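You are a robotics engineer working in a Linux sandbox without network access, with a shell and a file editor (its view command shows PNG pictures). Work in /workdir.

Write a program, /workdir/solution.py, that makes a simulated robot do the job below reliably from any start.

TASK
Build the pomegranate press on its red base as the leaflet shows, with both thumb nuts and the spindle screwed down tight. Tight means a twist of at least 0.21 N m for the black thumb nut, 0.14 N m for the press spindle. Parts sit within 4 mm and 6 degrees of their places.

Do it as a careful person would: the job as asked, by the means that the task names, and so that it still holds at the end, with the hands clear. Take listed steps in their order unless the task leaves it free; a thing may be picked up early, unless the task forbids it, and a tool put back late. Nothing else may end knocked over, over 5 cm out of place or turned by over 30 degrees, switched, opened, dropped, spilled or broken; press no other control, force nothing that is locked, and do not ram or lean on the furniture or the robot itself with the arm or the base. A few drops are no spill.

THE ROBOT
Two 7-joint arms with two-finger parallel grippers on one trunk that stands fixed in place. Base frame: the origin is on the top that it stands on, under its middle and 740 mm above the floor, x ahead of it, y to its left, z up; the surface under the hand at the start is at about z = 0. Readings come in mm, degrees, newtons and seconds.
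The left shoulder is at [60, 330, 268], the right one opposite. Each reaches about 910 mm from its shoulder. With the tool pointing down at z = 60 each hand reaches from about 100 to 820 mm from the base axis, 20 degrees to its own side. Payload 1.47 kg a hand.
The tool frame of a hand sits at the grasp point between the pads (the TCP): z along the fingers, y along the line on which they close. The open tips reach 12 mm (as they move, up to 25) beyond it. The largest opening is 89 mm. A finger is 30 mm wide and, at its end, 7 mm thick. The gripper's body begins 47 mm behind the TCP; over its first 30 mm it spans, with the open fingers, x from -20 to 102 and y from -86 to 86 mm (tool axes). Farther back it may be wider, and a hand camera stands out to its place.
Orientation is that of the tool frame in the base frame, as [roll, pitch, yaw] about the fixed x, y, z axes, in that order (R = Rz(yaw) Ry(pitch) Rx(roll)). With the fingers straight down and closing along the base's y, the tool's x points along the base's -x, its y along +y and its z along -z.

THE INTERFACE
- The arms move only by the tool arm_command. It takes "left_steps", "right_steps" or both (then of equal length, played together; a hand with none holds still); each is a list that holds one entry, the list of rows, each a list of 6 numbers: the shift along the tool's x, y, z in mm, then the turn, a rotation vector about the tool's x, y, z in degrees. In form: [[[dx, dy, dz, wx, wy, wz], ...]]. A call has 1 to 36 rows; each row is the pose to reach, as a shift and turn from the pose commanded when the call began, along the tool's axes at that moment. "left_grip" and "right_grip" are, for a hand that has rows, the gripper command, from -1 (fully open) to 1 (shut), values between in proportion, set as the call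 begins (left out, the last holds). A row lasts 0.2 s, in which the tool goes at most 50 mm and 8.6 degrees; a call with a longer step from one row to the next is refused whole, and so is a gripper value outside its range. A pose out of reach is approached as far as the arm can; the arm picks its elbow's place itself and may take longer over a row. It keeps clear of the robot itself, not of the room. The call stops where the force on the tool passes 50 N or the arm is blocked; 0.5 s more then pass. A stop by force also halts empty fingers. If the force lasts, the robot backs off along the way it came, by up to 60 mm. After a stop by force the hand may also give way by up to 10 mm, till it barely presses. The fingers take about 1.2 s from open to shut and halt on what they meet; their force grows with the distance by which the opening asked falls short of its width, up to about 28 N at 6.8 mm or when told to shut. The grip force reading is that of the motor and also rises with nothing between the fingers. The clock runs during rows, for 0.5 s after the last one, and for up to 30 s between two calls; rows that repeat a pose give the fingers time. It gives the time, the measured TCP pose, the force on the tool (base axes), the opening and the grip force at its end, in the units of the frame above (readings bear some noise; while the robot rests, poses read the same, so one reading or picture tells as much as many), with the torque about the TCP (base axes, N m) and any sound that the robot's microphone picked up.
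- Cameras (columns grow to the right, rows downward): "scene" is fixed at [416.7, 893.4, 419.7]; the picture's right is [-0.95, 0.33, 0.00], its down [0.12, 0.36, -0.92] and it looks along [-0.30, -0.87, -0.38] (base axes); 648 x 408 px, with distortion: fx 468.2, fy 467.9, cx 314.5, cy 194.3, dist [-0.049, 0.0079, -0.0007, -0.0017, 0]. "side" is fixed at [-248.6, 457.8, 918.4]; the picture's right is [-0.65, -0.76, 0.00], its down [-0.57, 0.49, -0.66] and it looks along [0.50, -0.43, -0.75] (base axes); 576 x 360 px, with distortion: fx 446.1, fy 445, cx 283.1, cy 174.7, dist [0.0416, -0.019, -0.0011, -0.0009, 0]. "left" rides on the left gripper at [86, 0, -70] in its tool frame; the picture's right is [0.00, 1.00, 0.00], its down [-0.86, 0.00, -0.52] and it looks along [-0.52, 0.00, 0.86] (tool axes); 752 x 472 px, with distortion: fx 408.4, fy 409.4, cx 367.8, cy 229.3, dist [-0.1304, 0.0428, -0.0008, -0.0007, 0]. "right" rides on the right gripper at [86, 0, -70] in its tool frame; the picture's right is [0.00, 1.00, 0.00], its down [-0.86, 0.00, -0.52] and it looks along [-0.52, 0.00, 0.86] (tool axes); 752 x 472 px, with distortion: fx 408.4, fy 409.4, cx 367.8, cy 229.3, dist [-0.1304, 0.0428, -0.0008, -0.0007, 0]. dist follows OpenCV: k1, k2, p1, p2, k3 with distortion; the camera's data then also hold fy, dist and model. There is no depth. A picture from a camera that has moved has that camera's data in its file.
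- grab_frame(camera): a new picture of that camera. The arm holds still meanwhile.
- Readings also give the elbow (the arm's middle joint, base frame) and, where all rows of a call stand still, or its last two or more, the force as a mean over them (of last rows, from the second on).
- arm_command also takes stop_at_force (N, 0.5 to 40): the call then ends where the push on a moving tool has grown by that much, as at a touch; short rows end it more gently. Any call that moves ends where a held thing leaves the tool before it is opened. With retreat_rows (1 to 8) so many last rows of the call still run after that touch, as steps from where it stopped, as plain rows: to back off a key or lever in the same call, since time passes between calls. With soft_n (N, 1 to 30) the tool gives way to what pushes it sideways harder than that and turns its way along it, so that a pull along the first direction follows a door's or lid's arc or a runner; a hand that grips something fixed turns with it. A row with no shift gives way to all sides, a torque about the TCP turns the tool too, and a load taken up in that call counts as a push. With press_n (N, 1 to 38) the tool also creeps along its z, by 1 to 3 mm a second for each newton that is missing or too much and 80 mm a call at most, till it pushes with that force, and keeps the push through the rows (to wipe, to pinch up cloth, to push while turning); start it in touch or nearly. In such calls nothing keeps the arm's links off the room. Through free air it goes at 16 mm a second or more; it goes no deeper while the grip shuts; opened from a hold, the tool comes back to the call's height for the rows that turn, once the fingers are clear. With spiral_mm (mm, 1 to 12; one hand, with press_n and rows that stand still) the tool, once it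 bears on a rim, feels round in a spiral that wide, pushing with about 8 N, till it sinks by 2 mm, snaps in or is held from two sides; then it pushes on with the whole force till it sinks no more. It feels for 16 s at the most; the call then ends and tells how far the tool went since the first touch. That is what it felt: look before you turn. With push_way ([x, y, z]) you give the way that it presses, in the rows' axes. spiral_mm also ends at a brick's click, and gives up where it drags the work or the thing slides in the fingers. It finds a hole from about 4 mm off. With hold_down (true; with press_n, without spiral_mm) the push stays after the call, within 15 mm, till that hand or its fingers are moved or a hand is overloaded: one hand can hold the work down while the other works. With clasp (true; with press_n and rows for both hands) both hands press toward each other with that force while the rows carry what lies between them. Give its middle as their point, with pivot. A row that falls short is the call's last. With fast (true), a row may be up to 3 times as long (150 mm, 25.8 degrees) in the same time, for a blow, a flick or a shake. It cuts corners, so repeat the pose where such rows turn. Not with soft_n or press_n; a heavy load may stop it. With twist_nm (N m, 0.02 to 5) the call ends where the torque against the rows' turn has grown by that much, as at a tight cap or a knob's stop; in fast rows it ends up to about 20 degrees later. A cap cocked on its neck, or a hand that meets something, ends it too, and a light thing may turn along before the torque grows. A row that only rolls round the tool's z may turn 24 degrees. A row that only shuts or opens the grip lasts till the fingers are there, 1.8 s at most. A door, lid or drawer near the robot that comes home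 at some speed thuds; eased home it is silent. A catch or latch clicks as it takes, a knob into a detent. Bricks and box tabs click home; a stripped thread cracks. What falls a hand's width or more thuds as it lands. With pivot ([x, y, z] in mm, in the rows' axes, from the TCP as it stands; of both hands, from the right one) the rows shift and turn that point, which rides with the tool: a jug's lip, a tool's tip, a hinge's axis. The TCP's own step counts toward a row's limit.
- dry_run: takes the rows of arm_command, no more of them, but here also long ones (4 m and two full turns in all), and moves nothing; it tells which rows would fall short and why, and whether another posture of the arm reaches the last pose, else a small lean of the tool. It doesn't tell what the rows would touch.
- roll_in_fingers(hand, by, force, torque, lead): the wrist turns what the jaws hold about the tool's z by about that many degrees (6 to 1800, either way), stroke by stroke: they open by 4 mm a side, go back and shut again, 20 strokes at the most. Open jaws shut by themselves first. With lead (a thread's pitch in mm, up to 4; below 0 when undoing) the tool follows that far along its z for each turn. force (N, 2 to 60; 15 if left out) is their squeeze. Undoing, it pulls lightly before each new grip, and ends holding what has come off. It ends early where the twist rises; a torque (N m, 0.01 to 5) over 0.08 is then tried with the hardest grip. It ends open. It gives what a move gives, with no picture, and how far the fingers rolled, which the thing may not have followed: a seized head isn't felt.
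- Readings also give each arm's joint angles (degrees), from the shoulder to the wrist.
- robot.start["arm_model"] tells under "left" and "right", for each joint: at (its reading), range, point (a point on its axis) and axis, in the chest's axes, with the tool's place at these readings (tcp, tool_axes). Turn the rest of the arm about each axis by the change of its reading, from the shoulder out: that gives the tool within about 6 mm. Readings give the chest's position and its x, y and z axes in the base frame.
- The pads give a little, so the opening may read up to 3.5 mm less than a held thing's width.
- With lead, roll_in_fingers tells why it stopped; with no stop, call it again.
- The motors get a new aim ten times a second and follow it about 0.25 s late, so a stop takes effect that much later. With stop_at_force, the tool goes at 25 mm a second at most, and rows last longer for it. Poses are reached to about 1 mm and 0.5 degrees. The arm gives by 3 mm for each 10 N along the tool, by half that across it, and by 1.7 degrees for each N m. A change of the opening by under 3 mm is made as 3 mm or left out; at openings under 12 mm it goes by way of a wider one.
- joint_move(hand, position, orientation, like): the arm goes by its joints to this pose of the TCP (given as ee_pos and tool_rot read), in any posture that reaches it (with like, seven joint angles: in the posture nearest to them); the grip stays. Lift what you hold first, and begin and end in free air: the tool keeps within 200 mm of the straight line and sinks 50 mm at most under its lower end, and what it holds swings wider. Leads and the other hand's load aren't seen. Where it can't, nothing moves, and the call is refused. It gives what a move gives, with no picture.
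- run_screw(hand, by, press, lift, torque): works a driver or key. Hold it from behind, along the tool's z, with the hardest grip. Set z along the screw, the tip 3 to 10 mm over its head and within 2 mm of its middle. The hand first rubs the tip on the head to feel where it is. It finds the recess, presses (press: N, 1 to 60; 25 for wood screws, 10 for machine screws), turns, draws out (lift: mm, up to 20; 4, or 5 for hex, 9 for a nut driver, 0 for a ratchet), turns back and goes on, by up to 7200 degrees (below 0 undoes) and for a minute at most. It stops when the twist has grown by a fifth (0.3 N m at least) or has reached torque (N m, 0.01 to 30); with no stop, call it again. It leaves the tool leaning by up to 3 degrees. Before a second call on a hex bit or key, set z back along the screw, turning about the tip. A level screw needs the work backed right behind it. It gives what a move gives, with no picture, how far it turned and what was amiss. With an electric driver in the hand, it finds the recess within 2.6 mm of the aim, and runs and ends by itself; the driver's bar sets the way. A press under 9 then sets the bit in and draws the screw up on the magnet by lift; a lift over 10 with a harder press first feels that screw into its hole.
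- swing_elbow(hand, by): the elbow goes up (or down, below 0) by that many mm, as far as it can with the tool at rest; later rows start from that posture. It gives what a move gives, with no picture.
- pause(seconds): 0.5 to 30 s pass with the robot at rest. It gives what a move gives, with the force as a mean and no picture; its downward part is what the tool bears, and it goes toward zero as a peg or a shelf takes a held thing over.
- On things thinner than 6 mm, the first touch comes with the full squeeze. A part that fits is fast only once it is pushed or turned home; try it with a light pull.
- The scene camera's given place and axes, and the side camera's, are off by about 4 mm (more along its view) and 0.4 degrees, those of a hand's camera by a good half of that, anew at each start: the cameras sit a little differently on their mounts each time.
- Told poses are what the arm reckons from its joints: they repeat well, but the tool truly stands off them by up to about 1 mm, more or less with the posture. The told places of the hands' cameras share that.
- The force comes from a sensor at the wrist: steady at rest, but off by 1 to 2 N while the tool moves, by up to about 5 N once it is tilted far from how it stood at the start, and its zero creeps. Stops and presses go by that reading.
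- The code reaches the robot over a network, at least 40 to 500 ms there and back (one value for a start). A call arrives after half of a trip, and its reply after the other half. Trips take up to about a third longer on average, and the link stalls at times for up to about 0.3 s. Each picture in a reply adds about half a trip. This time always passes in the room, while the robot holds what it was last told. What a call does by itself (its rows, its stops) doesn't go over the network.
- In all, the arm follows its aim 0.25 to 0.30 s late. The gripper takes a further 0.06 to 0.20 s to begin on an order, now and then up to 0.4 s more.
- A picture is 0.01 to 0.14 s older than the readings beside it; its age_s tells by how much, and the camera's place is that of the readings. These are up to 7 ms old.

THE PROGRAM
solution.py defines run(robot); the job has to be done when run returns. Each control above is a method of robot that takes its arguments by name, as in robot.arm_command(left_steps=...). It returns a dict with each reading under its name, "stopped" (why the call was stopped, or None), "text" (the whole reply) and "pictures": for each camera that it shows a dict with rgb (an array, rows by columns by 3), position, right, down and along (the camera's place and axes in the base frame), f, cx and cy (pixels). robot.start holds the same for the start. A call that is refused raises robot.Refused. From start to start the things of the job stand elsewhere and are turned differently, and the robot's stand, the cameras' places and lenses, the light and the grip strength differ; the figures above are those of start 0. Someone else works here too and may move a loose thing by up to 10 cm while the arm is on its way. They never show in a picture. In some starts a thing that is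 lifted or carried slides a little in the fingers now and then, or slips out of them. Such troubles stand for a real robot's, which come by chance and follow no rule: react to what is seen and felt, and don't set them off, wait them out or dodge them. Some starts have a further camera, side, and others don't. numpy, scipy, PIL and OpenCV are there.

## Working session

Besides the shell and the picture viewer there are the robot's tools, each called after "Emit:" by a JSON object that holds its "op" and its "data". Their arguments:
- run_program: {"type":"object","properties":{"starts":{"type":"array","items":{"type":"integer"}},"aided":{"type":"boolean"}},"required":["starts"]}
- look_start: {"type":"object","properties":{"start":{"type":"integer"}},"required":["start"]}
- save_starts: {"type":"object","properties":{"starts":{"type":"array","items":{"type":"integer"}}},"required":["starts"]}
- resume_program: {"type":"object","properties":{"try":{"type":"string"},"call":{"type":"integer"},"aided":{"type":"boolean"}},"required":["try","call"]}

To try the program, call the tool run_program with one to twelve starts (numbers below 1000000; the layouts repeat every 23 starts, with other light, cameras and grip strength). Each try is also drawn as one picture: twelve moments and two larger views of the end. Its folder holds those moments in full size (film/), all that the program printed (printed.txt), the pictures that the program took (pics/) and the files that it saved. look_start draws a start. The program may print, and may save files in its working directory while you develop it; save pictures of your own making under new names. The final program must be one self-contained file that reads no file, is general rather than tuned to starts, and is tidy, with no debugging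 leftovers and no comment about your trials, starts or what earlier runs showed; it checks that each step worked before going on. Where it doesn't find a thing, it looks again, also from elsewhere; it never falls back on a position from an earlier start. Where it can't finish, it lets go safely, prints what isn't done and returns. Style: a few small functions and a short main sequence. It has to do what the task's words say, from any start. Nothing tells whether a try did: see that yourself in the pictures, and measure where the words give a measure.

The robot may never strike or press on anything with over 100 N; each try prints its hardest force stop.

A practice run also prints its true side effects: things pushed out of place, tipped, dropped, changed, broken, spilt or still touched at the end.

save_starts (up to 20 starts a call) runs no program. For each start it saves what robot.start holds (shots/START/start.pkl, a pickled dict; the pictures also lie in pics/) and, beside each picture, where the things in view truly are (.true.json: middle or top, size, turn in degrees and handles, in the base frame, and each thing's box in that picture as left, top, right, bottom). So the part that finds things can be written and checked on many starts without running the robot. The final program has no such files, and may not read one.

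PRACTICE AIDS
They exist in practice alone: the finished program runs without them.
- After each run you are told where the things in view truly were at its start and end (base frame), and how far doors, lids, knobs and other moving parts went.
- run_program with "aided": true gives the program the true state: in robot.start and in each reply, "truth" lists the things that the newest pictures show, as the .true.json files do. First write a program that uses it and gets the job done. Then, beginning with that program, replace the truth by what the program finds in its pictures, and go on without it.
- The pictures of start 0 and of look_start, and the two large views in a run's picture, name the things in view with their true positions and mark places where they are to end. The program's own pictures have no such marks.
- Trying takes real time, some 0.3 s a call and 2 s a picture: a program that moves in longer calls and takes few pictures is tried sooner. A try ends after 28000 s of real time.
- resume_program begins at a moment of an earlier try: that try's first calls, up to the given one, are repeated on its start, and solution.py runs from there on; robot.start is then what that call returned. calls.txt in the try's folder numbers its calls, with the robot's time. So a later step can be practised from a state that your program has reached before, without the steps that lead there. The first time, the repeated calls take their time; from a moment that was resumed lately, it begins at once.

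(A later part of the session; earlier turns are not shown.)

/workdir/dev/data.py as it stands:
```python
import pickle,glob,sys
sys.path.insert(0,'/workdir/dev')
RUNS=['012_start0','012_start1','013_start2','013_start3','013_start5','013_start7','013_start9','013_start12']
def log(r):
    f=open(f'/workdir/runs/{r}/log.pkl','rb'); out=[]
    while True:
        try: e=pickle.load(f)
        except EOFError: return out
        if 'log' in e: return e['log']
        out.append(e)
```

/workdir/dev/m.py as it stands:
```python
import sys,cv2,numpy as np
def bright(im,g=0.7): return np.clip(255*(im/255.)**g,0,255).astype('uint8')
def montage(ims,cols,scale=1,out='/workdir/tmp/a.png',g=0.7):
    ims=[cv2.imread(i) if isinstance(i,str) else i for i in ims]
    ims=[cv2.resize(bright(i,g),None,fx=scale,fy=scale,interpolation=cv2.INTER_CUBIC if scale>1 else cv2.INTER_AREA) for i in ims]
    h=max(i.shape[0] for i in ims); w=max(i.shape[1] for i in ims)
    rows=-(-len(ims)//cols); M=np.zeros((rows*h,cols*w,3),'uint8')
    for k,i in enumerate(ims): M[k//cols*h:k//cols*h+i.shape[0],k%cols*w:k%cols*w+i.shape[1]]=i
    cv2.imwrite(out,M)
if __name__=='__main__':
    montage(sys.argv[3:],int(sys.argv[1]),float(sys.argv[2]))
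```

```bash
cd /workdir && cat src/g_job.py; cat dev/hooks.py; cat dev/build.sh
```

```text
# ---------------------------------------------------------------- planning a grasp

def carry_height(grasp):
    return max(230 + grasp[2, 3], 255)


def roomiest(arm, poses, opening, obstacles, top, wrist=None):
    """The score and index of the hand pose with most room that the arm can reach, also from the height top."""
    boxes, best = hand_boxes(opening), (-np.inf, None)
    for room, k in sorted(((clearance(T, boxes, obstacles), k) for k, T in enumerate(poses)), reverse=True):
        if room <= max(best[0], -8):
            break
        slack = min(arm.slack(poses[k]), arm.slack(at_height(poses[k], top)))
        if slack > 0:
            off = 0 if wrist is None else abs(arm.sense * arm.angles_for(poses[k])[6] - wrist)
            best = max(best, (room + .4 * min(0, slack - 15) - .2 * off - 6 * arm.mishaps_near(poses[k]), k))
    return best


def grasp_options(bench, step, part, arm):
    """Ways for this arm to take the part and to turn it on its seat, each as (score, grasp, yaw on the base)."""
    obstacles = bench.obstacles(arm)
    turns = (0, 180) if step.shape in BARS else range(0, 360, 10)
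    for lean, shift in product(step.leans, step.shifts):
        grasps = [pointing_down(shift, 0, step.grip_height, yaw, lean) @ inv(pads(step.width))
                  for yaw in step.yaws or range(0, 360, 10)]
        top = carry_height(grasps[0])
        for group in [[grasp] for grasp in grasps] if step.yaws else [grasps]:
            taking, k = roomiest(arm, [part.pose @ grasp for grasp in group], step.width + step.play, obstacles, top)
            if k is None:
                continue
            poses = [bench.seat(step) @ pose(yaw=yaw) @ group[k] for yaw in turns]
            placing, i = roomiest(arm, poses, step.width + 10, obstacles, top, -130 if step.pitch else None)
            if step.pitch:
                placing = min(placing, *(clearance(T, hand_boxes(step.width), obstacles) for T in poses[::2]))
            if i is not None:
                awkward = .1 * abs(lean) + .15 * abs(shift) - (arm is bench.inspector)
                yield min(taking, placing + 8) - awkward, group[k], turns[i]


# ---------------------------------------------------------------- handling one part

class Job:
    """One go at fitting a part to the press."""

    def __init__(self, bench, step):
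        if not bench.parts(step.shape):
            raise Trouble('it is not in sight')
        self.bench, self.step = bench, step
        self.part = min(bench.parts(step.shape), key=lambda thing: apart(thing.pose, bench.seat(step)))
        bench.loose.remove(self.part)
        options = [(*option, arm) for arm in bench.arms if bench.other(arm).polar(self.part.pose)[0] > 270
                   for option in grasp_options(bench, step, self.part, arm)]
        if not options:
            raise Trouble('there is no room for the hand')
        _, self.grasp, self.yaw, self.arm = max(options, key=lambda option: option[0])
        self.top = carry_height(self.grasp)
        self.held = None            # the part's pose in the tool frame while it is gripped
        self.place = None           # the pose that it is to have, as seen from above
        self.idle = None            # the force reading while the part hangs free
        self.fitted = False

    @property
    def level(self):
        """The height of the held part's underside."""
        return (self.arm.pose @ self.held)[2, 3]

    @property
    def slant(self):
        return tilt(self.arm.pose @ self.held)

    def goal(self, z):
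        """The hand pose that has the part upright over its seat, with its underside at height z."""
        return at_height(self.place, z) @ inv(self.held)

    def gripping(self):
        return abs(self.arm.read('grip_width') - self.step.width) < 4.5

    def measure(self):
        """Looks how the part lies in the fingers now, and returns the view."""
        view = self.arm.look()
        if not self.gripping():
            raise Trouble('it is not in the fingers')
        T, quality = fit_held(view, self.step.shape, view.hand @ self.held, view.hand @ pads(self.step.width))
        if quality < SEEN:
            raise Trouble('it has shifted in the fingers')
        self.held = inv(view.hand) @ T
        return view

    def take(self):
        """Comes down over the part, looking again at each stage, and grips it."""
        arm, part, step = self.arm, self.part, self.step
        arm.jump(at_height(part.pose @ self.grasp, self.top))
        arm.grip(step.width + step.play)
        for above in (step.shape.height - step.grip_height + 55, 28, 0):
            if not arm.move(raised(part.pose @ self.grasp, above), stop_at_force=7):
                raise Trouble('something is in the way of the hand')
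            T, quality = fit_upright([arm.look()], step.shape, part.pose, self.bench.things())
            if quality < SEEN:
                raise Trouble('it is not where it was')
            part.pose = T
        arm.move(part.pose @ self.grasp)
        arm.grip(0)
        if not self.gripping():
            raise Trouble('the fingers missed it')
        self.held = inv(self.grasp)

    def sidestep(self):
        """The shift that lets hand and part rise with most room, for they may be under the arm's own shoulder."""
        arm, obstacles = self.arm, self.bench.obstacles(self.arm)
        corners = surface(Thing(self.step.shape, np.eye(4)))
        box = np.column_stack([corners.min(0).clip(None, 0), corners.max(0)]).reshape(1, 6)
        shoulder, boxes = np.vstack([obstacles, post(*arm.shoulder, 90, 50, 350)]), hand_boxes(self.step.width)

        def room(shift):
            way = [at_height(shift @ arm.aim, z) for z in np.linspace(arm.aim[2, 3] + 30, self.top, 6)]
            return min(min(clearance(T @ self.held, box, shoulder), clearance(T, boxes, obstacles), arm.slack(T), 10)
                       for T in way) - norm(shift[:3, 3]) / 20

        return max([pose()] + [pose(*direction(a) * d) for a in range(0, 360, 45) for d in (25, 50)], key=room)

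    def lift(self):
        arm = self.arm
        if not (arm.move(raised(arm.aim, 6 if self.step.shape in BARS else 35), step=10)
                and arm.move(raised(self.sidestep() @ arm.aim, 30)) and arm.move(at_height(arm.aim, self.top))):
            raise Trouble('lifting it was stopped')
        self.measure()
        if self.slant > 10 or arm.pose[2, 3] - self.level > self.grasp[2, 3] + 4.5:
            raise Trouble('it has slid in the fingers')

    def carry(self):
        """Takes the part over its seat and measures, in one picture, both it and what it goes onto."""
        arm, bench, onto = self.arm, self.bench, self.step.onto
        self.place = at_height(bench.seat(self.step), 0) @ pose(yaw=self.yaw)
        if not arm.swing(at_height(self.place @ self.grasp, self.top), bench.obstacles(arm)):
            raise Trouble('carrying it was stopped')
        view = self.measure()
        if self.slant > 10:
            raise Trouble('it has tipped in the fingers')
        if onto:
            guess = next((thing.pose for thing in bench.things() if thing.shape is onto), self.place)
            others = [thing for thing in bench.built if thing.shape is not onto]
            T, quality = fit_placed([view], onto, guess, [Thing(self.step.shape, view.hand @ self.held), *others])
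            if quality < SEEN:
                raise Trouble('the press is not where it was')
            self.place = pose(*T[:2, 3], yaw=heading(self.place) + heading(T) - heading(guess))

    def align(self):
        """Brings the part upright and centred just above its entry."""
        for _ in range(3):
            if not self.arm.move(self.goal(self.step.entry + 10), stop_at_force=7):
                raise Trouble('something is in the way over the press')
            self.measure()
            off = to_row(inv(self.place) @ self.arm.pose @ self.held)
            if norm(off[:2]) < 1 and norm(off[3:]) < .8:
                break
        self.idle = self.arm.force
        self.arm.move(self.goal(self.step.entry + 4), stop_at_force=7)

    def upright(self, z):
        """Like goal, but over the spot where the part is now."""
        return pose(*(self.arm.aim @ self.held - self.place)[:2, 3]) @ self.goal(z)

    def give_way(self):
        """Tells whether a rod or wall pushes the part sideways, and if so moves it off that and toward the middle."""
        push = (self.arm.force - self.idle)[:2]
        if norm(push) > 1.5:
            self.arm.move(pose(*(.45 * push).clip(-2, 2)) @ self.arm.aim)
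        return norm(push) > 1.5

    def feel_round(self):
        """Slides the part in a small spiral, pressing it lightly on the edge that it has met."""
        self.arm.move(self.upright(self.level + 1))
        middle = raised(self.arm.aim, -1.7)
        self.arm.follow([pose(*direction(45 * k) * (.8 + .065 * k), -.025 * k) @ middle for k in range(36)],
                        stop_at_force=7)
        if not self.give_way():
            self.arm.move(middle)
            self.give_way()

    def swing_in(self, z, side):
        """Levels a bar that is on one rod only at height z, swinging its high end across the other rod meanwhile."""
        T = self.arm.aim @ self.held
        end = pose(x=-ROD * np.sign(T[2, 0]))
        pivot = (T @ end)[:3, 3]
        tipped = pose(*pivot, yaw=heading(self.place) - heading(T)) @ pose(*-pivot) @ T @ end
        level = pose(*pivot[:2], z, yaw=heading(self.place))
        path = [between(tipped, level, share) @ pose(yaw=side * (1.6 * share - .8)) for share in np.linspace(0, 1, 12)]
        self.arm.follow([P @ inv(self.held @ end) for P in path[:1] + path], stop_at_force=5)
        self.arm.move(level @ inv(self.held @ end), stop_at_force=5)
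        self.give_way()

    def enter(self, z):
        """Lowers the part past an edge to height z. A bar that catches at one end tips rather than pushes back."""
        bar = self.step.shape in BARS
        for attempt in range(7):
            if not self.arm.move(self.upright(z), stop_at_force=5) or bar:
                self.give_way()
                self.measure()
            if bar and self.slant > 1.3:
                self.swing_in(z, (-1) ** attempt)
            elif self.level > z + 2:
                self.feel_round()
            else:
                return True
        return False

    def set_down(self):
        """Lowers the part the rest of the way, yielding if it binds, and tells whether it rests at its height."""
        arm, rest = self.arm, self.step.rest
        for _ in range(4):
            if self.level > rest + 20:
                arm.move(raised(arm.aim, rest + 5 - self.level), stop_at_force=10)
            if arm.move(raised(arm.aim, rest - 7 - self.level), stop_at_force=5):
                return False
            if abs(self.level - rest) < 2.2:
                return True
            arm.move(raised(arm.aim, 1.5))
            self.give_way()
            self.measure()
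        return False

    def insert(self):
        """Puts the part onto its rods or into its hole. The rods have further edges a little below their tips."""
        step = self.step
        stages = sorted({max(step.entry - depth, step.rest + 3) for depth in (6, 13)}, reverse=True)
        for _ in range(4):
            self.align()
            if all(map(self.enter, stages)) and self.set_down() and (not step.pitch or self.start_thread()):
                return
            if not self.arm.move(raised(self.arm.aim, step.entry + 10 - self.level), stop_at_force=20):
                raise Trouble('it is stuck part way')
        raise Trouble('it does not go into its place')

    def turn_about_part(self, angle, **options):
        centre = pose(*(self.arm.aim @ self.held)[:2, 3])
        turns = np.linspace(0, angle, int(abs(angle) / 8) + 2)[1:]
        return self.arm.follow([centre @ pose(yaw=-a) @ inv(centre) @ self.arm.aim for a in turns], **options)

    def start_thread(self):
        """Gives the first turn under a light push, and tells whether the thread then holds against a pull."""
        arm, start = self.arm, self.arm.wrist
        downward = arm.pose[:3, :3].T @ (0, 0, -1)
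        self.turn_about_part(100 - start, press_n=4, push_way=downward.tolist(), twist_nm=.2)
        arm.aim = at_height(arm.aim, arm.pose[2, 3] - 2.5)
        pressed = arm.pose[2, 3]
        arm.move(raised(arm.aim, 6), step=2)
        if arm.pose[2, 3] - pressed < 1.5:
            return arm.move(raised(arm.aim, -3.5))
        arm.move(raised(arm.aim, 5))
        self.turn_about_part(start - arm.wrist)
        return False

    def regrip(self, z):
        """Takes a new, upright grip half a turn back, and returns the torque sensor's zero."""
        arm = self.arm
        arm.grip(self.step.width + 14)
        arm.roll(-180, 22.5)
        arm.settle()
        self.held = inv(self.grasp)
        arm.move(pointing_down(*self.place[:2, 3], z + self.grasp[2, 3], heading(arm.aim)))
        zero = arm.read('ft_torque')[2]
        arm.grip(0)
        if not self.gripping():
            raise Trouble('the fingers lost it on its thread')
        return zero

    def wrench(self, zero):
        """Turns on in small steps while the twist lasts, and tells whether it has reached the step's torque."""
        arm, twists = self.arm, [0]
        while arm.wrist < 155 and (len(twists) < 5 or max(twists[-3:]) > .08):
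            arm.roll(3 if twists[-1] < .17 else 1.5, 3)
            twists.append(arm.read('ft_torque')[2] - zero)
            if twists[-1] > self.step.torque:
                return True
        return False

    def screw_down(self):
        arm, step = self.arm, self.step
        turned, zero, tight = 220, 0, False
        while not tight:
            if turned > 2 * THREAD_TURN:
                raise Trouble('it does not come tight')
            if arm.wrist > 20:
                zero = self.regrip(max(step.seat, step.rest - step.pitch * turned / 360))
            start, far = arm.wrist, turned < THREAD_TURN - 500
            if not arm.roll(max(90 - start, 30), 22.5 if far else 5, twist_nm=.2 if far else .1):
                if not arm.reading['stopped']:
                    raise Trouble('the hand cannot turn it there')
                tight = self.wrench(zero)
            turned += max(arm.wrist - start, 30)
        if turned < THREAD_TURN - 700:
            raise Trouble('it binds before it is down')

    def release(self):
        """Lets go and takes the hand straight up."""
        arm = self.arm
        if self.held is not None:
            self.part.pose, self.held = arm.pose @ self.held, None
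            arm.grip(self.step.width + (6 if self.step.shape is PLUNGER else 10))
        if arm.aim[2, 3] < CLEAR_HEIGHT - 3:
            arm.move(raised(arm.aim, 30), step=15)
            arm.move(at_height(arm.aim, max(arm.aim[2, 3], CLEAR_HEIGHT)))
        arm.grip(89)

    def put_back(self):
        """After trouble, returns the part, if it is still held and comes free, to where it was taken from."""
        arm, origin = self.arm, self.part.pose
        arm.mishaps.append(arm.pose)
        if self.held is not None and self.gripping():
            back = origin @ (inv(self.held) if tilt(origin @ self.grasp @ self.held) < 15 else self.grasp)
            arm.move(at_height(arm.aim, self.top), stop_at_force=20)
            if not arm.reading['stopped']:
                arm.swing(at_height(origin @ self.grasp, self.top), self.bench.obstacles(arm))
                for above in 50, -3:
                    if self.gripping():
                        arm.move(raised(back, above), stop_at_force=7)
        self.release()

    def run(self):
        self.bench.inspect(self.arm)
        self.take()
        self.lift()
        self.carry()
        self.insert()
        if self.step.pitch:
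            self.screw_down()
        self.release()
        self.fitted = True

    def check(self):
        """Looks whether the part has stayed in its place, and then counts it as part of the press."""
        bench, step = self.bench, self.step
        guess = pose(*bench.seat(step)[:3, 3], yaw=heading(self.part.pose))
        for yaws in ACROSS, ASLANT:
            view = bench.look_at_press(self.arm, yaws)
            self.part.pose, quality = fit_placed([view], step.shape, guess, bench.things())
            if quality > SEEN and apart(self.part.pose, guess) < 3.5:
                bench.built.append(self.part)
                bench.inspector = self.arm if yaws is ACROSS and bench.check_press([view]) else None
                return
        raise Trouble('it does not sit in its place')


# ---------------------------------------------------------------- the main sequence

def fit_part(bench, step):
    """Fits one part, looking over the whole table again whenever something goes wrong."""
    job = None
    for attempt in range(6):
        try:
            if attempt or not bench.parts(step.shape):
                bench.survey()
            if not (job and job.fitted and len(bench.parts(step.shape)) < bench.needed(step.shape)):
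                job = Job(bench, step)
                job.run()
            job.check()
            return True
        except Trouble as trouble:
            print(f'{step.shape.name}: {trouble}')
            if job:
                job.put_back()
    return False


def run(robot):
    bench = Bench(robot)
    while bench.todo and fit_part(bench, bench.todo[0]):
        print(f'{bench.todo.pop(0).shape.name}: in place')
    for arm in bench.arms:
        with suppress(Trouble):
            arm.jump(PARKED[arm.side])
    print('Not done: ' + ', '.join(step.shape.name for step in bench.todo) if bench.todo else 'The press is built.')


# ======== dev hooks
import pickle, sys, time, traceback
np.set_printoptions(precision=1, suppress=True, linewidth=250)
LOG = []; _out = open('trace.txt', 'w'); _print = print
def tr(*a): _print(*a, file=_out, flush=True)
def print(*a): tr('#####', *a, round(time.time() - _W0)); _print(*a)
def _who(n=2):
    f = sys._getframe(n); o = []
    while f and len(o) < 2:
        if f.f_code.co_name not in ('move', 'follow', 'roll', 'g', 'look', '<lambda>', 'fit_upright', 'fit_shape', 'fit_placed'): o.append(f.f_code.co_name)
        f = f.f_back
    return '<'.join(o)
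_W0 = time.time()
def _show(s, tag):
    r = s.reading
    if r['t'] > 2700: raise SystemError('too long')
    if 'out of reach' in r['text']: tr([l for l in r['text'].split('\n') if 'out of reach' in l])
    r = s.reading; ex = r['stopped'] or ('OUT OF REACH' if 'out of reach' in r['text'] else '')
    snd = [l for l in r['text'].split('\n') if 'sound' in l.lower() or 'heard' in l.lower()]
    tr(f"  {tag} t={r['t']} {s.side[0]}", s.pose[:3, 3], round(heading(s.pose), 1), 'w', s.read('grip_width'), 'F', s.read('contact_force'), 'M', s.read('ft_torque'), np.round(s.read('joint angles')).astype(int).tolist(), str(ex)[:150], *snd)
def _wrap(cls, name, after):
    f = getattr(cls, name) if cls else globals()[name]
    def g(*a, **k):
        w = _who(); r = f(*a, **k); after(w, r, *a, **k); return r
    setattr(cls, name, g) if cls else globals().__setitem__(name, g)
_wrap(Arm, 'follow', lambda w, r, s, *a, **k: _show(s, w))
_wrap(Arm, 'move_joints', lambda w, r, s, *a, **k: _show(s, 'joints ' + w))
_lf = open('log.pkl', 'wb')
def _flush():
    if LOG and LOG[-1]: pickle.dump(LOG[-1], _lf); LOG[-1] = None
def _look(w, v, s):
    _flush()
    LOG.append(dict(tag=w, hand=s.side, pic=v.lens, pos=s.read('ee_pos'), rpy=s.read('tool_rot'), w=s.read('grip_width'), truth=s.reading.get('truth'), fits=[]))
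    tr(f'  look {len(LOG) - 1}', w, s.pose[:3, 3])
_wrap(Arm, 'look', _look)
def _truth(shape, T):
    key = {'base': 'press base', 'juice beaker': 'beaker'}.get(shape.name, shape.name)
    ts = [t for t in LOG[-1]['truth'] or [] if key in t['name']]
    if not ts: return ''
    c = apply(T, np.array([0, 0, shape.height / 2])); t = min(ts, key=lambda t: norm(c - t['centre']))
    return f"true-> {np.array(t['centre']) - c} tilt {t['tilt']} yaw {t['yaw']}"
def _fit(w, r, views, shape, guess, *a):
    T, q = r; LOG[-1]['fits'].append((shape.name, T, guess, q))
    tr(f'    fit {w} {shape.name} q={q:.2f}', T[:3, 3], f'yaw {heading(T):.1f} tilt {tilt(T):.1f} moved', T[:3, 3] - guess[:3, 3], to_row(inv(guess) @ T)[3:], _truth(shape, T))
_wrap(None, 'fit_shape', _fit); _wrap(None, 'fit_held', _fit)
_wrap(Job, '__init__', lambda w, r, s, *a: tr('== ', s.step.shape.name, s.arm.side, 'grasp yaw', round(heading(s.grasp)), 'lean', round(tilt(s.grasp @ pose(pitch=180))), 'goal yaw', s.yaw))
_wrap(Job, 'enter', lambda w, r, s, z: tr('    ENTER to', round(z, 1), 'level', round(s.level, 1), r))
_wrap(Job, 'feel_round', lambda w, r, s: tr('    FEEL level', round(s.level, 1), 'slant', round(s.slant, 1)))
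_wrap(Job, 'swing_in', lambda w, r, s, *a: tr('    SWING level', round(s.level, 1), 'slant', round(s.slant, 1)))
_wrap(Job, 'set_down', lambda w, r, s: tr('    DOWN rest', round(s.step.rest, 1), 'level', round(s.level, 1), r))
_wrap(Job, 'start_thread', lambda w, r, s: tr('    THREAD', r))
_wrap(Job, 'wrench', lambda w, r, s, z: tr('    WRENCH', r, 'twist', round(s.arm.read('ft_torque')[2] - z, 3), 'turned', round(sys._getframe(2).f_locals.get('turned', 0))))
_run = run
def run(robot):
    t0 = time.process_time()
    try: _run(robot)
    except Exception: tr(traceback.format_exc()); raise
    finally:
        _flush(); _lf.close(); tr('cpu', time.process_time() - t0)
#!/bin/bash
cd /workdir; cat src/*.py > solution.py; [ "$1" = final ] || cat dev/hooks.py >> solution.py; python3 -m py_compile solution.py; wc -l solution.py
```

```bash
cd /workdir && ls runs | tr '\n' ' '; echo; grep -l "leaves\|left the\|slipped\|no longer" runs/*/trace.txt | head -40; cat dev/x_drop.py; cat dev/lib.py
```

```text
003_start0 004_start7 005_start7 006_start10 007_start10 007_start15 008_start0 009_start0 010_start0 011_start0 012_start0 012_start1 013_start12 013_start2 013_start3 013_start5 013_start7 013_start9 014_start0 015_start0 016_start0 016_start10 016_start11 016_start13 016_start15 016_start17 016_start18 016_start20 016_start22 016_start4 016_start6 016_start8 017_start1 017_start12 017_start14 017_start16 017_start18 017_start19 017_start2 017_start21 017_start3 017_start5 017_start7 017_start9 018_start1 019_start1 019_start12 019_start14 019_start16 019_start18 019_start19 019_start2 019_start21 019_start3 019_start5 019_start7 019_start9 020_start1 020_start12 020_start16 020_start3 020_start5 020_start7 020_start9 021_start1 021_start16 021_start19 021_start21 021_start3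 021_start5 021_start7 021_start9 022_start1 022_start12 022_start16 022_start19 022_start21 022_start3 022_start5 022_start9 023_start1 024_start0 025_start0 025_start10 025_start11 025_start13 025_start15 025_start17 025_start2 025_start20 025_start22 025_start4 025_start6 025_start8 
runs/016_start10/trace.txt
runs/016_start18/trace.txt
runs/017_start18/trace.txt
runs/017_start19/trace.txt
runs/017_start7/trace.txt
runs/019_start16/trace.txt
runs/019_start2/trace.txt
runs/019_start7/trace.txt
runs/021_start16/trace.txt
runs/021_start7/trace.txt

def _run(robot):
    bench = Bench(robot); bench.survey()
    rng = np.random.default_rng(int(abs(robot.start['right_ee_pos'][0] * 1000 + bench.base.pose[0, 3] * 1e4)))
    order = [STEPS[i] for i in (0, 4, 5, 6, 1, 7, 12, 10, 3, 9)]
    for step in order:
        try:
            job = Job(bench, step); arm = job.arm
            bench.use(arm); job.take()
            arm.move(raised(arm.aim, 35), step=10)
            u = rng.uniform(-.25, 1)
            arm.move(at_height(arm.aim, job.top if u > 0 else job.top + u * 600))
            if u > 0:
                place = at_height(bench.seat(step), 0) @ pose(yaw=job.yaw)
                way = next(arm.arcs(at_height(place @ job.grasp, job.top))); k = int(u * len(way))
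                if k: arm.follow(way[:k])
                arm.follow(way[k:k + 4], **{f'{arm.side}_grip': -1.})
            tr('DROP', step.shape.name, round(u, 2), (arm.pose @ job.held)[:3, 3])
            job.release()
        except Trouble as t:
            print(step.shape.name, t); job.held = None; job.release()
    for k in range(2):
        for arm in bench.arms[::-1]:
            bench.use(arm)
            for x, y, yaw in SURVEY[arm.side]:
                arm.jump(pointing_down(x + SURVEY_SHIFTS[k + 1][0], y + SURVEY_SHIFTS[k + 1][1], 300, yaw, 25)); arm.look()
import sys,glob,pickle,os; sys.path.insert(0,'/workdir/dev')
for f in sorted(glob.glob('/workdir/src/*.py')): exec(compile(open(f).read(),f,'exec'))
from data import *
from m import montage
np.set_printoptions(precision=2,suppress=True,linewidth=200)
NAMES={'red press base':BASE,'steel juice beaker':BEAKER,'black spacer':BLACK,'brass spacer':BRASS,'funnel bridge':BRIDGE,'white drip spout':SPOUT,'seed basket':BASKET,'wooden plunger':PLUNGER,'red crossbar':CROSSBAR,'black thumb nut':NUT,'press spindle':SPINDLE,'steel mill crown':CROWN}
def tpose(t): return pose(*t['centre'][:2],t['foot_top_z'][0],yaw=t['yaw'])
def mounts(L):
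    return {h:[camera_mount(e['pic'],e['w']) for e in L if e['hand']==h and e['w']>85][0] if 0 else camera_mount(*[(e['pic'],e['w']) for e in L if e['hand']==h][0]) for h in('left','right')}
def view(e,M): return View(e['pic'],pose(*e['pos'],*e['rpy']),M[e['hand']],e['w'])
def draw(v,items,crop=150,scale=2):
    im=cv2.resize(np.ascontiguousarray(v.lens['rgb'][...,::-1]),None,fx=scale,fy=scale,interpolation=cv2.INTER_CUBIC); U=[]
    for E in items:
        if not len(E): continue
        u=(v.pixels(E[:,:3])+.5)*scale-.5; U.append(u)
        for a in u: cv2.circle(im,(int(round(a[0])),int(round(a[1]))),1,(0,255,0),-1)
    if crop and U:
        u=np.vstack(U); c=((u.min(0)+u.max(0))/2).astype(int); k=crop*scale; im=np.pad(im,((k,k),(k,k),(0,0)))[c[1]:c[1]+2*k,c[0]:c[0]+2*k]
    return im
_log=log
def log(r):
    L=_log(r)
    if r[:3] not in('012','013'): return L
    for h in('left','right'):
        E=[e for e in L if e['hand']==h]; C=[pose(*e['pos'],*e['rpy'])@CAMERA for e in E]
        R=[np.array([e['pic'][k] for k in('right','down','along')]).T for e in E]
        d=np.median([e['pic']['position']-c[:3,3] for e,c in zip(E,C)],0)
        w=Rotation.from_rotvec(np.median([Rotation.from_matrix(r_@c[:3,:3].T).as_rotvec() for r_,c in zip(R,C)],0))
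        for e,r_ in zip(E,R):
            T=np.eye(4); T[:3,:3]=(w.inv()*Rotation.from_matrix(r_)).as_matrix(); T[:3,3]=e['pic']['position']-d; T=T@inv(CAMERA)
            e['pos']=T[:3,3]; e['rpy']=Rotation.from_matrix(T[:3,:3]).as_euler('xyz',degrees=True)
    return L
```

```bash
cd /workdir && for r in runs/01[4-9]*; do grep -H '#####' $r/trace.txt 2>/dev/null | grep -v 'in place\|is built' | cut -c1-150; done | head -80
```

```text
runs/015_start0/trace.txt:##### thumb nut: it does not come tight
runs/015_start0/trace.txt:##### thumb nut: something is in the way over the press
runs/015_start0/trace.txt:##### thumb nut: something is in the way over the press
runs/015_start0/trace.txt:##### thumb nut: something is in the way over the press
runs/015_start0/trace.txt:##### thumb nut: something is in the way over the press
runs/015_start0/trace.txt:##### Not done: thumb nut, thumb nut, spindle
runs/016_start0/trace.txt:##### spindle: it does not go into its place 1896
runs/016_start0/trace.txt:##### spindle: it does not go into its place 2167
runs/016_start0/trace.txt:##### spindle: it does not go into its place 2447
runs/016_start0/trace.txt:##### spindle: it does not go into its place 2717
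runs/016_start0/trace.txt:##### spindle: it does not go into its place 2973
runs/016_start0/trace.txt:##### Not done: spindle 2993
runs/016_start10/trace.txt:##### thumb nut: it does not go into its place 1499
runs/016_start10/trace.txt:##### thumb nut: it does not sit in its place 1824
runs/016_start10/trace.txt:##### thumb nut: it is not in sight 1861
runs/016_start10/trace.txt:##### thumb nut: it is not in sight 1899
runs/016_start10/trace.txt:##### thumb nut: it is not in sight 1936
runs/016_start10/trace.txt:##### Not done: thumb nut, spindle 1941
runs/016_start11/trace.txt:##### spindle: it does not go into its place 1794
runs/016_start11/trace.txt:##### spindle: it does not go into its place 2048
runs/016_start11/trace.txt:##### spindle: it does not go into its place 2290
runs/016_start11/trace.txt:##### spindle: it does not go into its place 2530
runs/016_start11/trace.txt:##### spindle: it does not go into its place 2770
runs/016_start11/trace.txt:##### Not done: spindle 2789
runs/016_start13/trace.txt:##### thumb nut: it does not go into its place 1642
runs/016_start15/trace.txt:##### crossbar: the base is not where it was 1068
runs/016_start15/trace.txt:##### crossbar: the right arm did not get where it was sent 1104
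runs/016_start15/trace.txt:##### crossbar: the right arm did not get where it was sent 1106
runs/016_start15/trace.txt:##### crossbar: the right arm did not get where it was sent 1107
runs/016_start15/trace.txt:##### crossbar: the base is not where it was 1234
runs/016_start15/trace.txt:##### Not done: crossbar, thumb nut, thumb nut, spindle 1274
runs/016_start17/trace.txt:##### thumb nut: it does not go into its place 1510
runs/016_start17/trace.txt:##### spindle: it does not go into its place 2006
runs/016_start17/trace.txt:##### spindle: it does not go into its place 2248
runs/016_start17/trace.txt:##### spindle: it does not go into its place 2499
runs/016_start17/trace.txt:##### spindle: it does not go into its place 2733
runs/016_start17/trace.txt:##### spindle: it does not go into its place 2959
runs/016_start17/trace.txt:##### Not done: spindle 2978
runs/016_start18/trace.txt:##### plunger: carrying it was stopped 814
runs/016_start18/trace.txt:##### crossbar: something is in the way of the hand 1142
runs/016_start18/trace.txt:##### crossbar: something is in the way of the hand 1219
runs/016_start18/trace.txt:##### crossbar: something is in the way of the hand 1301
runs/016_start18/trace.txt:##### crossbar: something is in the way of the hand 1369
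runs/016_start18/trace.txt:##### crossbar: something is in the way of the hand 1451
runs/016_start18/trace.txt:##### Not done: crossbar, thumb nut, thumb nut, spindle 1456
runs/016_start20/trace.txt:##### crossbar: the base is not where it was 1021
runs/016_start20/trace.txt:##### crossbar: the base is not where it was 1165
runs/016_start20/trace.txt:##### crossbar: the base is not where it was 1300
runs/016_start20/trace.txt:##### crossbar: the base is not where it was 1426
runs/016_start20/trace.txt:##### crossbar: the base is not where it was 1552
runs/016_start20/trace.txt:##### Not done: crossbar, thumb nut, thumb nut, spindle 1578
runs/016_start22/trace.txt:##### brass spacer: carrying it was stopped 975
runs/016_start22/trace.txt:##### brass spacer: carrying it was stopped 1134
runs/016_start22/trace.txt:##### brass spacer: carrying it was stopped 1298
runs/016_start22/trace.txt:##### brass spacer: carrying it was stopped 1452
runs/016_start22/trace.txt:##### brass spacer: carrying it was stopped 1601
runs/016_start22/trace.txt:##### Not done: brass spacer, brass spacer, crossbar, thumb nut, thumb nut, spindle 1626
runs/016_start4/trace.txt:##### crossbar: the base is not where it was 1157
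runs/016_start4/trace.txt:##### crossbar: the base is not where it was 1309
runs/016_start4/trace.txt:##### crossbar: the base is not where it was 1456
runs/016_start4/trace.txt:##### crossbar: the base is not where it was 1601
runs/016_start4/trace.txt:##### crossbar: the base is not where it was 1735
runs/016_start4/trace.txt:##### Not done: crossbar, thumb nut, thumb nut, spindle 1759
runs/016_start6/trace.txt:##### funnel bridge: it has tipped in the fingers 610
runs/016_start6/trace.txt:##### funnel bridge: it has tipped in the fingers 758
runs/016_start6/trace.txt:##### crossbar: it does not go into its place 1467
runs/016_start6/trace.txt:##### crossbar: the base is not where it was 1596
runs/016_start6/trace.txt:##### crossbar: it does not go into its place 1781
runs/016_start6/trace.txt:##### crossbar: the base is not where it was 1892
runs/016_start6/trace.txt:##### crossbar: the base is not where it was 2002
runs/016_start6/trace.txt:##### Not done: crossbar, thumb nut, thumb nut, spindle 2023
runs/016_start8/trace.txt:##### thumb nut: it does not sit in its place 1478
runs/016_start8/trace.txt:##### thumb nut: it does not go into its place 1681
runs/016_start8/trace.txt:##### thumb nut: it does not go into its place 1886
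runs/016_start8/trace.txt:##### thumb nut: it does not go into its place 2096
runs/016_start8/trace.txt:##### thumb nut: it does not go into its place 2297
runs/016_start8/trace.txt:##### Not done: thumb nut, thumb nut, spindle 2318
runs/017_start1/trace.txt:##### juice beaker: the press is not where it was 451
runs/017_start1/trace.txt:##### juice beaker: the press is not where it was 790
runs/017_start1/trace.txt:##### juice beaker: the press is not where it was 1093
```

```bash
cd /workdir && for f in $(grep -l "leaves\|left the\|slipped\|no longer" runs/*/trace.txt); do echo $f; awk '/^==/{cur=$0} /leaves|left the|slipped|no longer/{print "   " cur; print "   " substr($0,1,330)}' $f; done; cat dev/data.py
```

```text
runs/016_start10/trace.txt
   ==  thumb nut left grasp yaw -40 lean 0 goal yaw 40
     put_back<fit_part t=1016.4 l [481.3 105.6 242.1] 140.0 w 0.0 F [-0.7, 0.3, -0.5] M [-0.04, -0.09, 0.01] [12, 1, 16, 113, 0, 66, -12] stopped in row 1 (left hand): the held thing left the tool; the commanded pose is now the measured one heard: thud
runs/016_start18/trace.txt
   ==  plunger left grasp yaw -70 lean 15 goal yaw 200
     swing<carry t=534.2 l [181.4 129.5 277.6] 68.2 w 0.0 F [0.1, -0.1, 0.5] M [-0.02, 0.02, 0.01] [82, -40, -9, 142, -15, 91, -35] stopped in row 6 (left hand): the held thing left the tool; the commanded pose is now the measured one heard: thud
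runs/017_start18/trace.txt
   ==  juice beaker right grasp yaw 20 lean 30 goal yaw 250
     put_back<fit_part t=117.4 r [  70.2 -142.9  192.9] -160.0 w 22.4 F [0.1, -0.1, 0.1] M [0.01, 0.03, 0.01] [57, -40, 4, 157, 21, 87, 34] stopped in row 3 (right hand): the held thing left the tool; the commanded pose is now the measured one heard: thud
runs/017_start19/trace.txt
   ==  juice beaker right grasp yaw -10 lean 0 goal yaw 40
     swing<put_back t=363.5 r [ 138.  -106.8  276.9] 169.8 w 34.8 F [0.0, -0.2, -0.3] M [0.03, 0.01, 0.0] [67, -50, 2, 148, 2, 82, 79] stopped in row 1 (right hand): the held thing left the tool; the commanded pose is now the measured one heard: thud
runs/017_start7/trace.txt
   ==  drip spout right grasp yaw -10 lean 0 goal yaw 220
     swing<carry t=390.9 r [ 301.8 -120.2  280.5] 149.2 w 15.1 F [-0.1, 0.2, -0.2] M [0.0, 0.0, -0.01] [23, -32, 14, 137, 8, 75, 64] stopped in row 4 (right hand): the held thing left the tool; the commanded pose is now the measured one
runs/019_start16/trace.txt
   ==  brass spacer right grasp yaw -10 lean 0 goal yaw 220
     lift<run t=1182.9 r [ 357.6 -349.3  124. ] 169.8 w 0.0 F [-0.1, -0.7, 0.9] M [0.12, -0.01, -0.03] [-4, -25, 0, 160, 0, 45, 7] stopped in row 4 (right hand): the held thing left the tool; the commanded pose is now the measured one
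runs/019_start2/trace.txt
   ==  drip spout right grasp yaw -10 lean 0 goal yaw 300
     swing<carry t=443.6 r [289.4  -2.8 281.2] -164.3 w 15.8 F [0.3, -0.2, -0.2] M [0.01, 0.06, 0.0] [36, -16, 17, 124, 5, 72, 35] stopped in row 9 (right hand): the held thing left the tool; the commanded pose is now the measured one heard: thud
   ==  thumb nut left grasp yaw -40 lean 0 goal yaw 20
     lift<run t=1239.4 l [358.7  95.9  96.6] 139.8 w 0.0 F [0.3, 1.2, 0.0] M [-0.22, 0.06, -0.01] [34, -4, 4, 146, 0, 38, -2] stopped in row 1 (left hand): the held thing left the tool; the commanded pose is now the measured one
runs/019_start7/trace.txt
   ==  crossbar left grasp yaw 180 lean 12 goal yaw 0
     lift<run t=2002.2 l [228.1 281.1  71.8] 138.5 w 0.0 F [-1.2, 0.7, -0.1] M [-0.11, -0.19, -0.02] [21, -38, 0, 176, -5, 53, -17] stopped in row 4 (left hand): the held thing left the tool; the commanded pose is now the measured one
runs/021_start16/trace.txt
   ==  funnel bridge left grasp yaw 35 lean 6 goal yaw 180
     enter<_run t=275.3 l [253.3 103.8 216.4] 137.1 w 0.0 F [0.2, -0.2, 0.5] M [0.04, 0.04, -0.01] [27, -49, 21, 160, 20, 56, -10] stopped in row 1 (left hand): the held thing left the tool; the commanded pose is now the measured one
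runs/021_start7/trace.txt
   ==  crossbar left grasp yaw 180 lean 18 goal yaw 180
     align<_run t=115.0 l [257.4  96.8 223.8] -101.1 w 0.0 F [0.0, 0.2, 0.0] M [-0.02, -0.01, 0.01] [8, -47, 22, 157, 45, 68, 86] stopped in row 2 (left hand): the held thing left the tool; the commanded pose is now the measured one heard: thud
import pickle,glob,sys
sys.path.insert(0,'/workdir/dev')
RUNS=['012_start0','012_start1','013_start2','013_start3','013_start5','013_start7','013_start9','013_start12']
def log(r):
    f=open(f'/workdir/runs/{r}/log.pkl','rb'); out=[]
    while True:
        try: e=pickle.load(f)
        except EOFError: return out
        if 'log' in e: return e['log']
        out.append(e)
```

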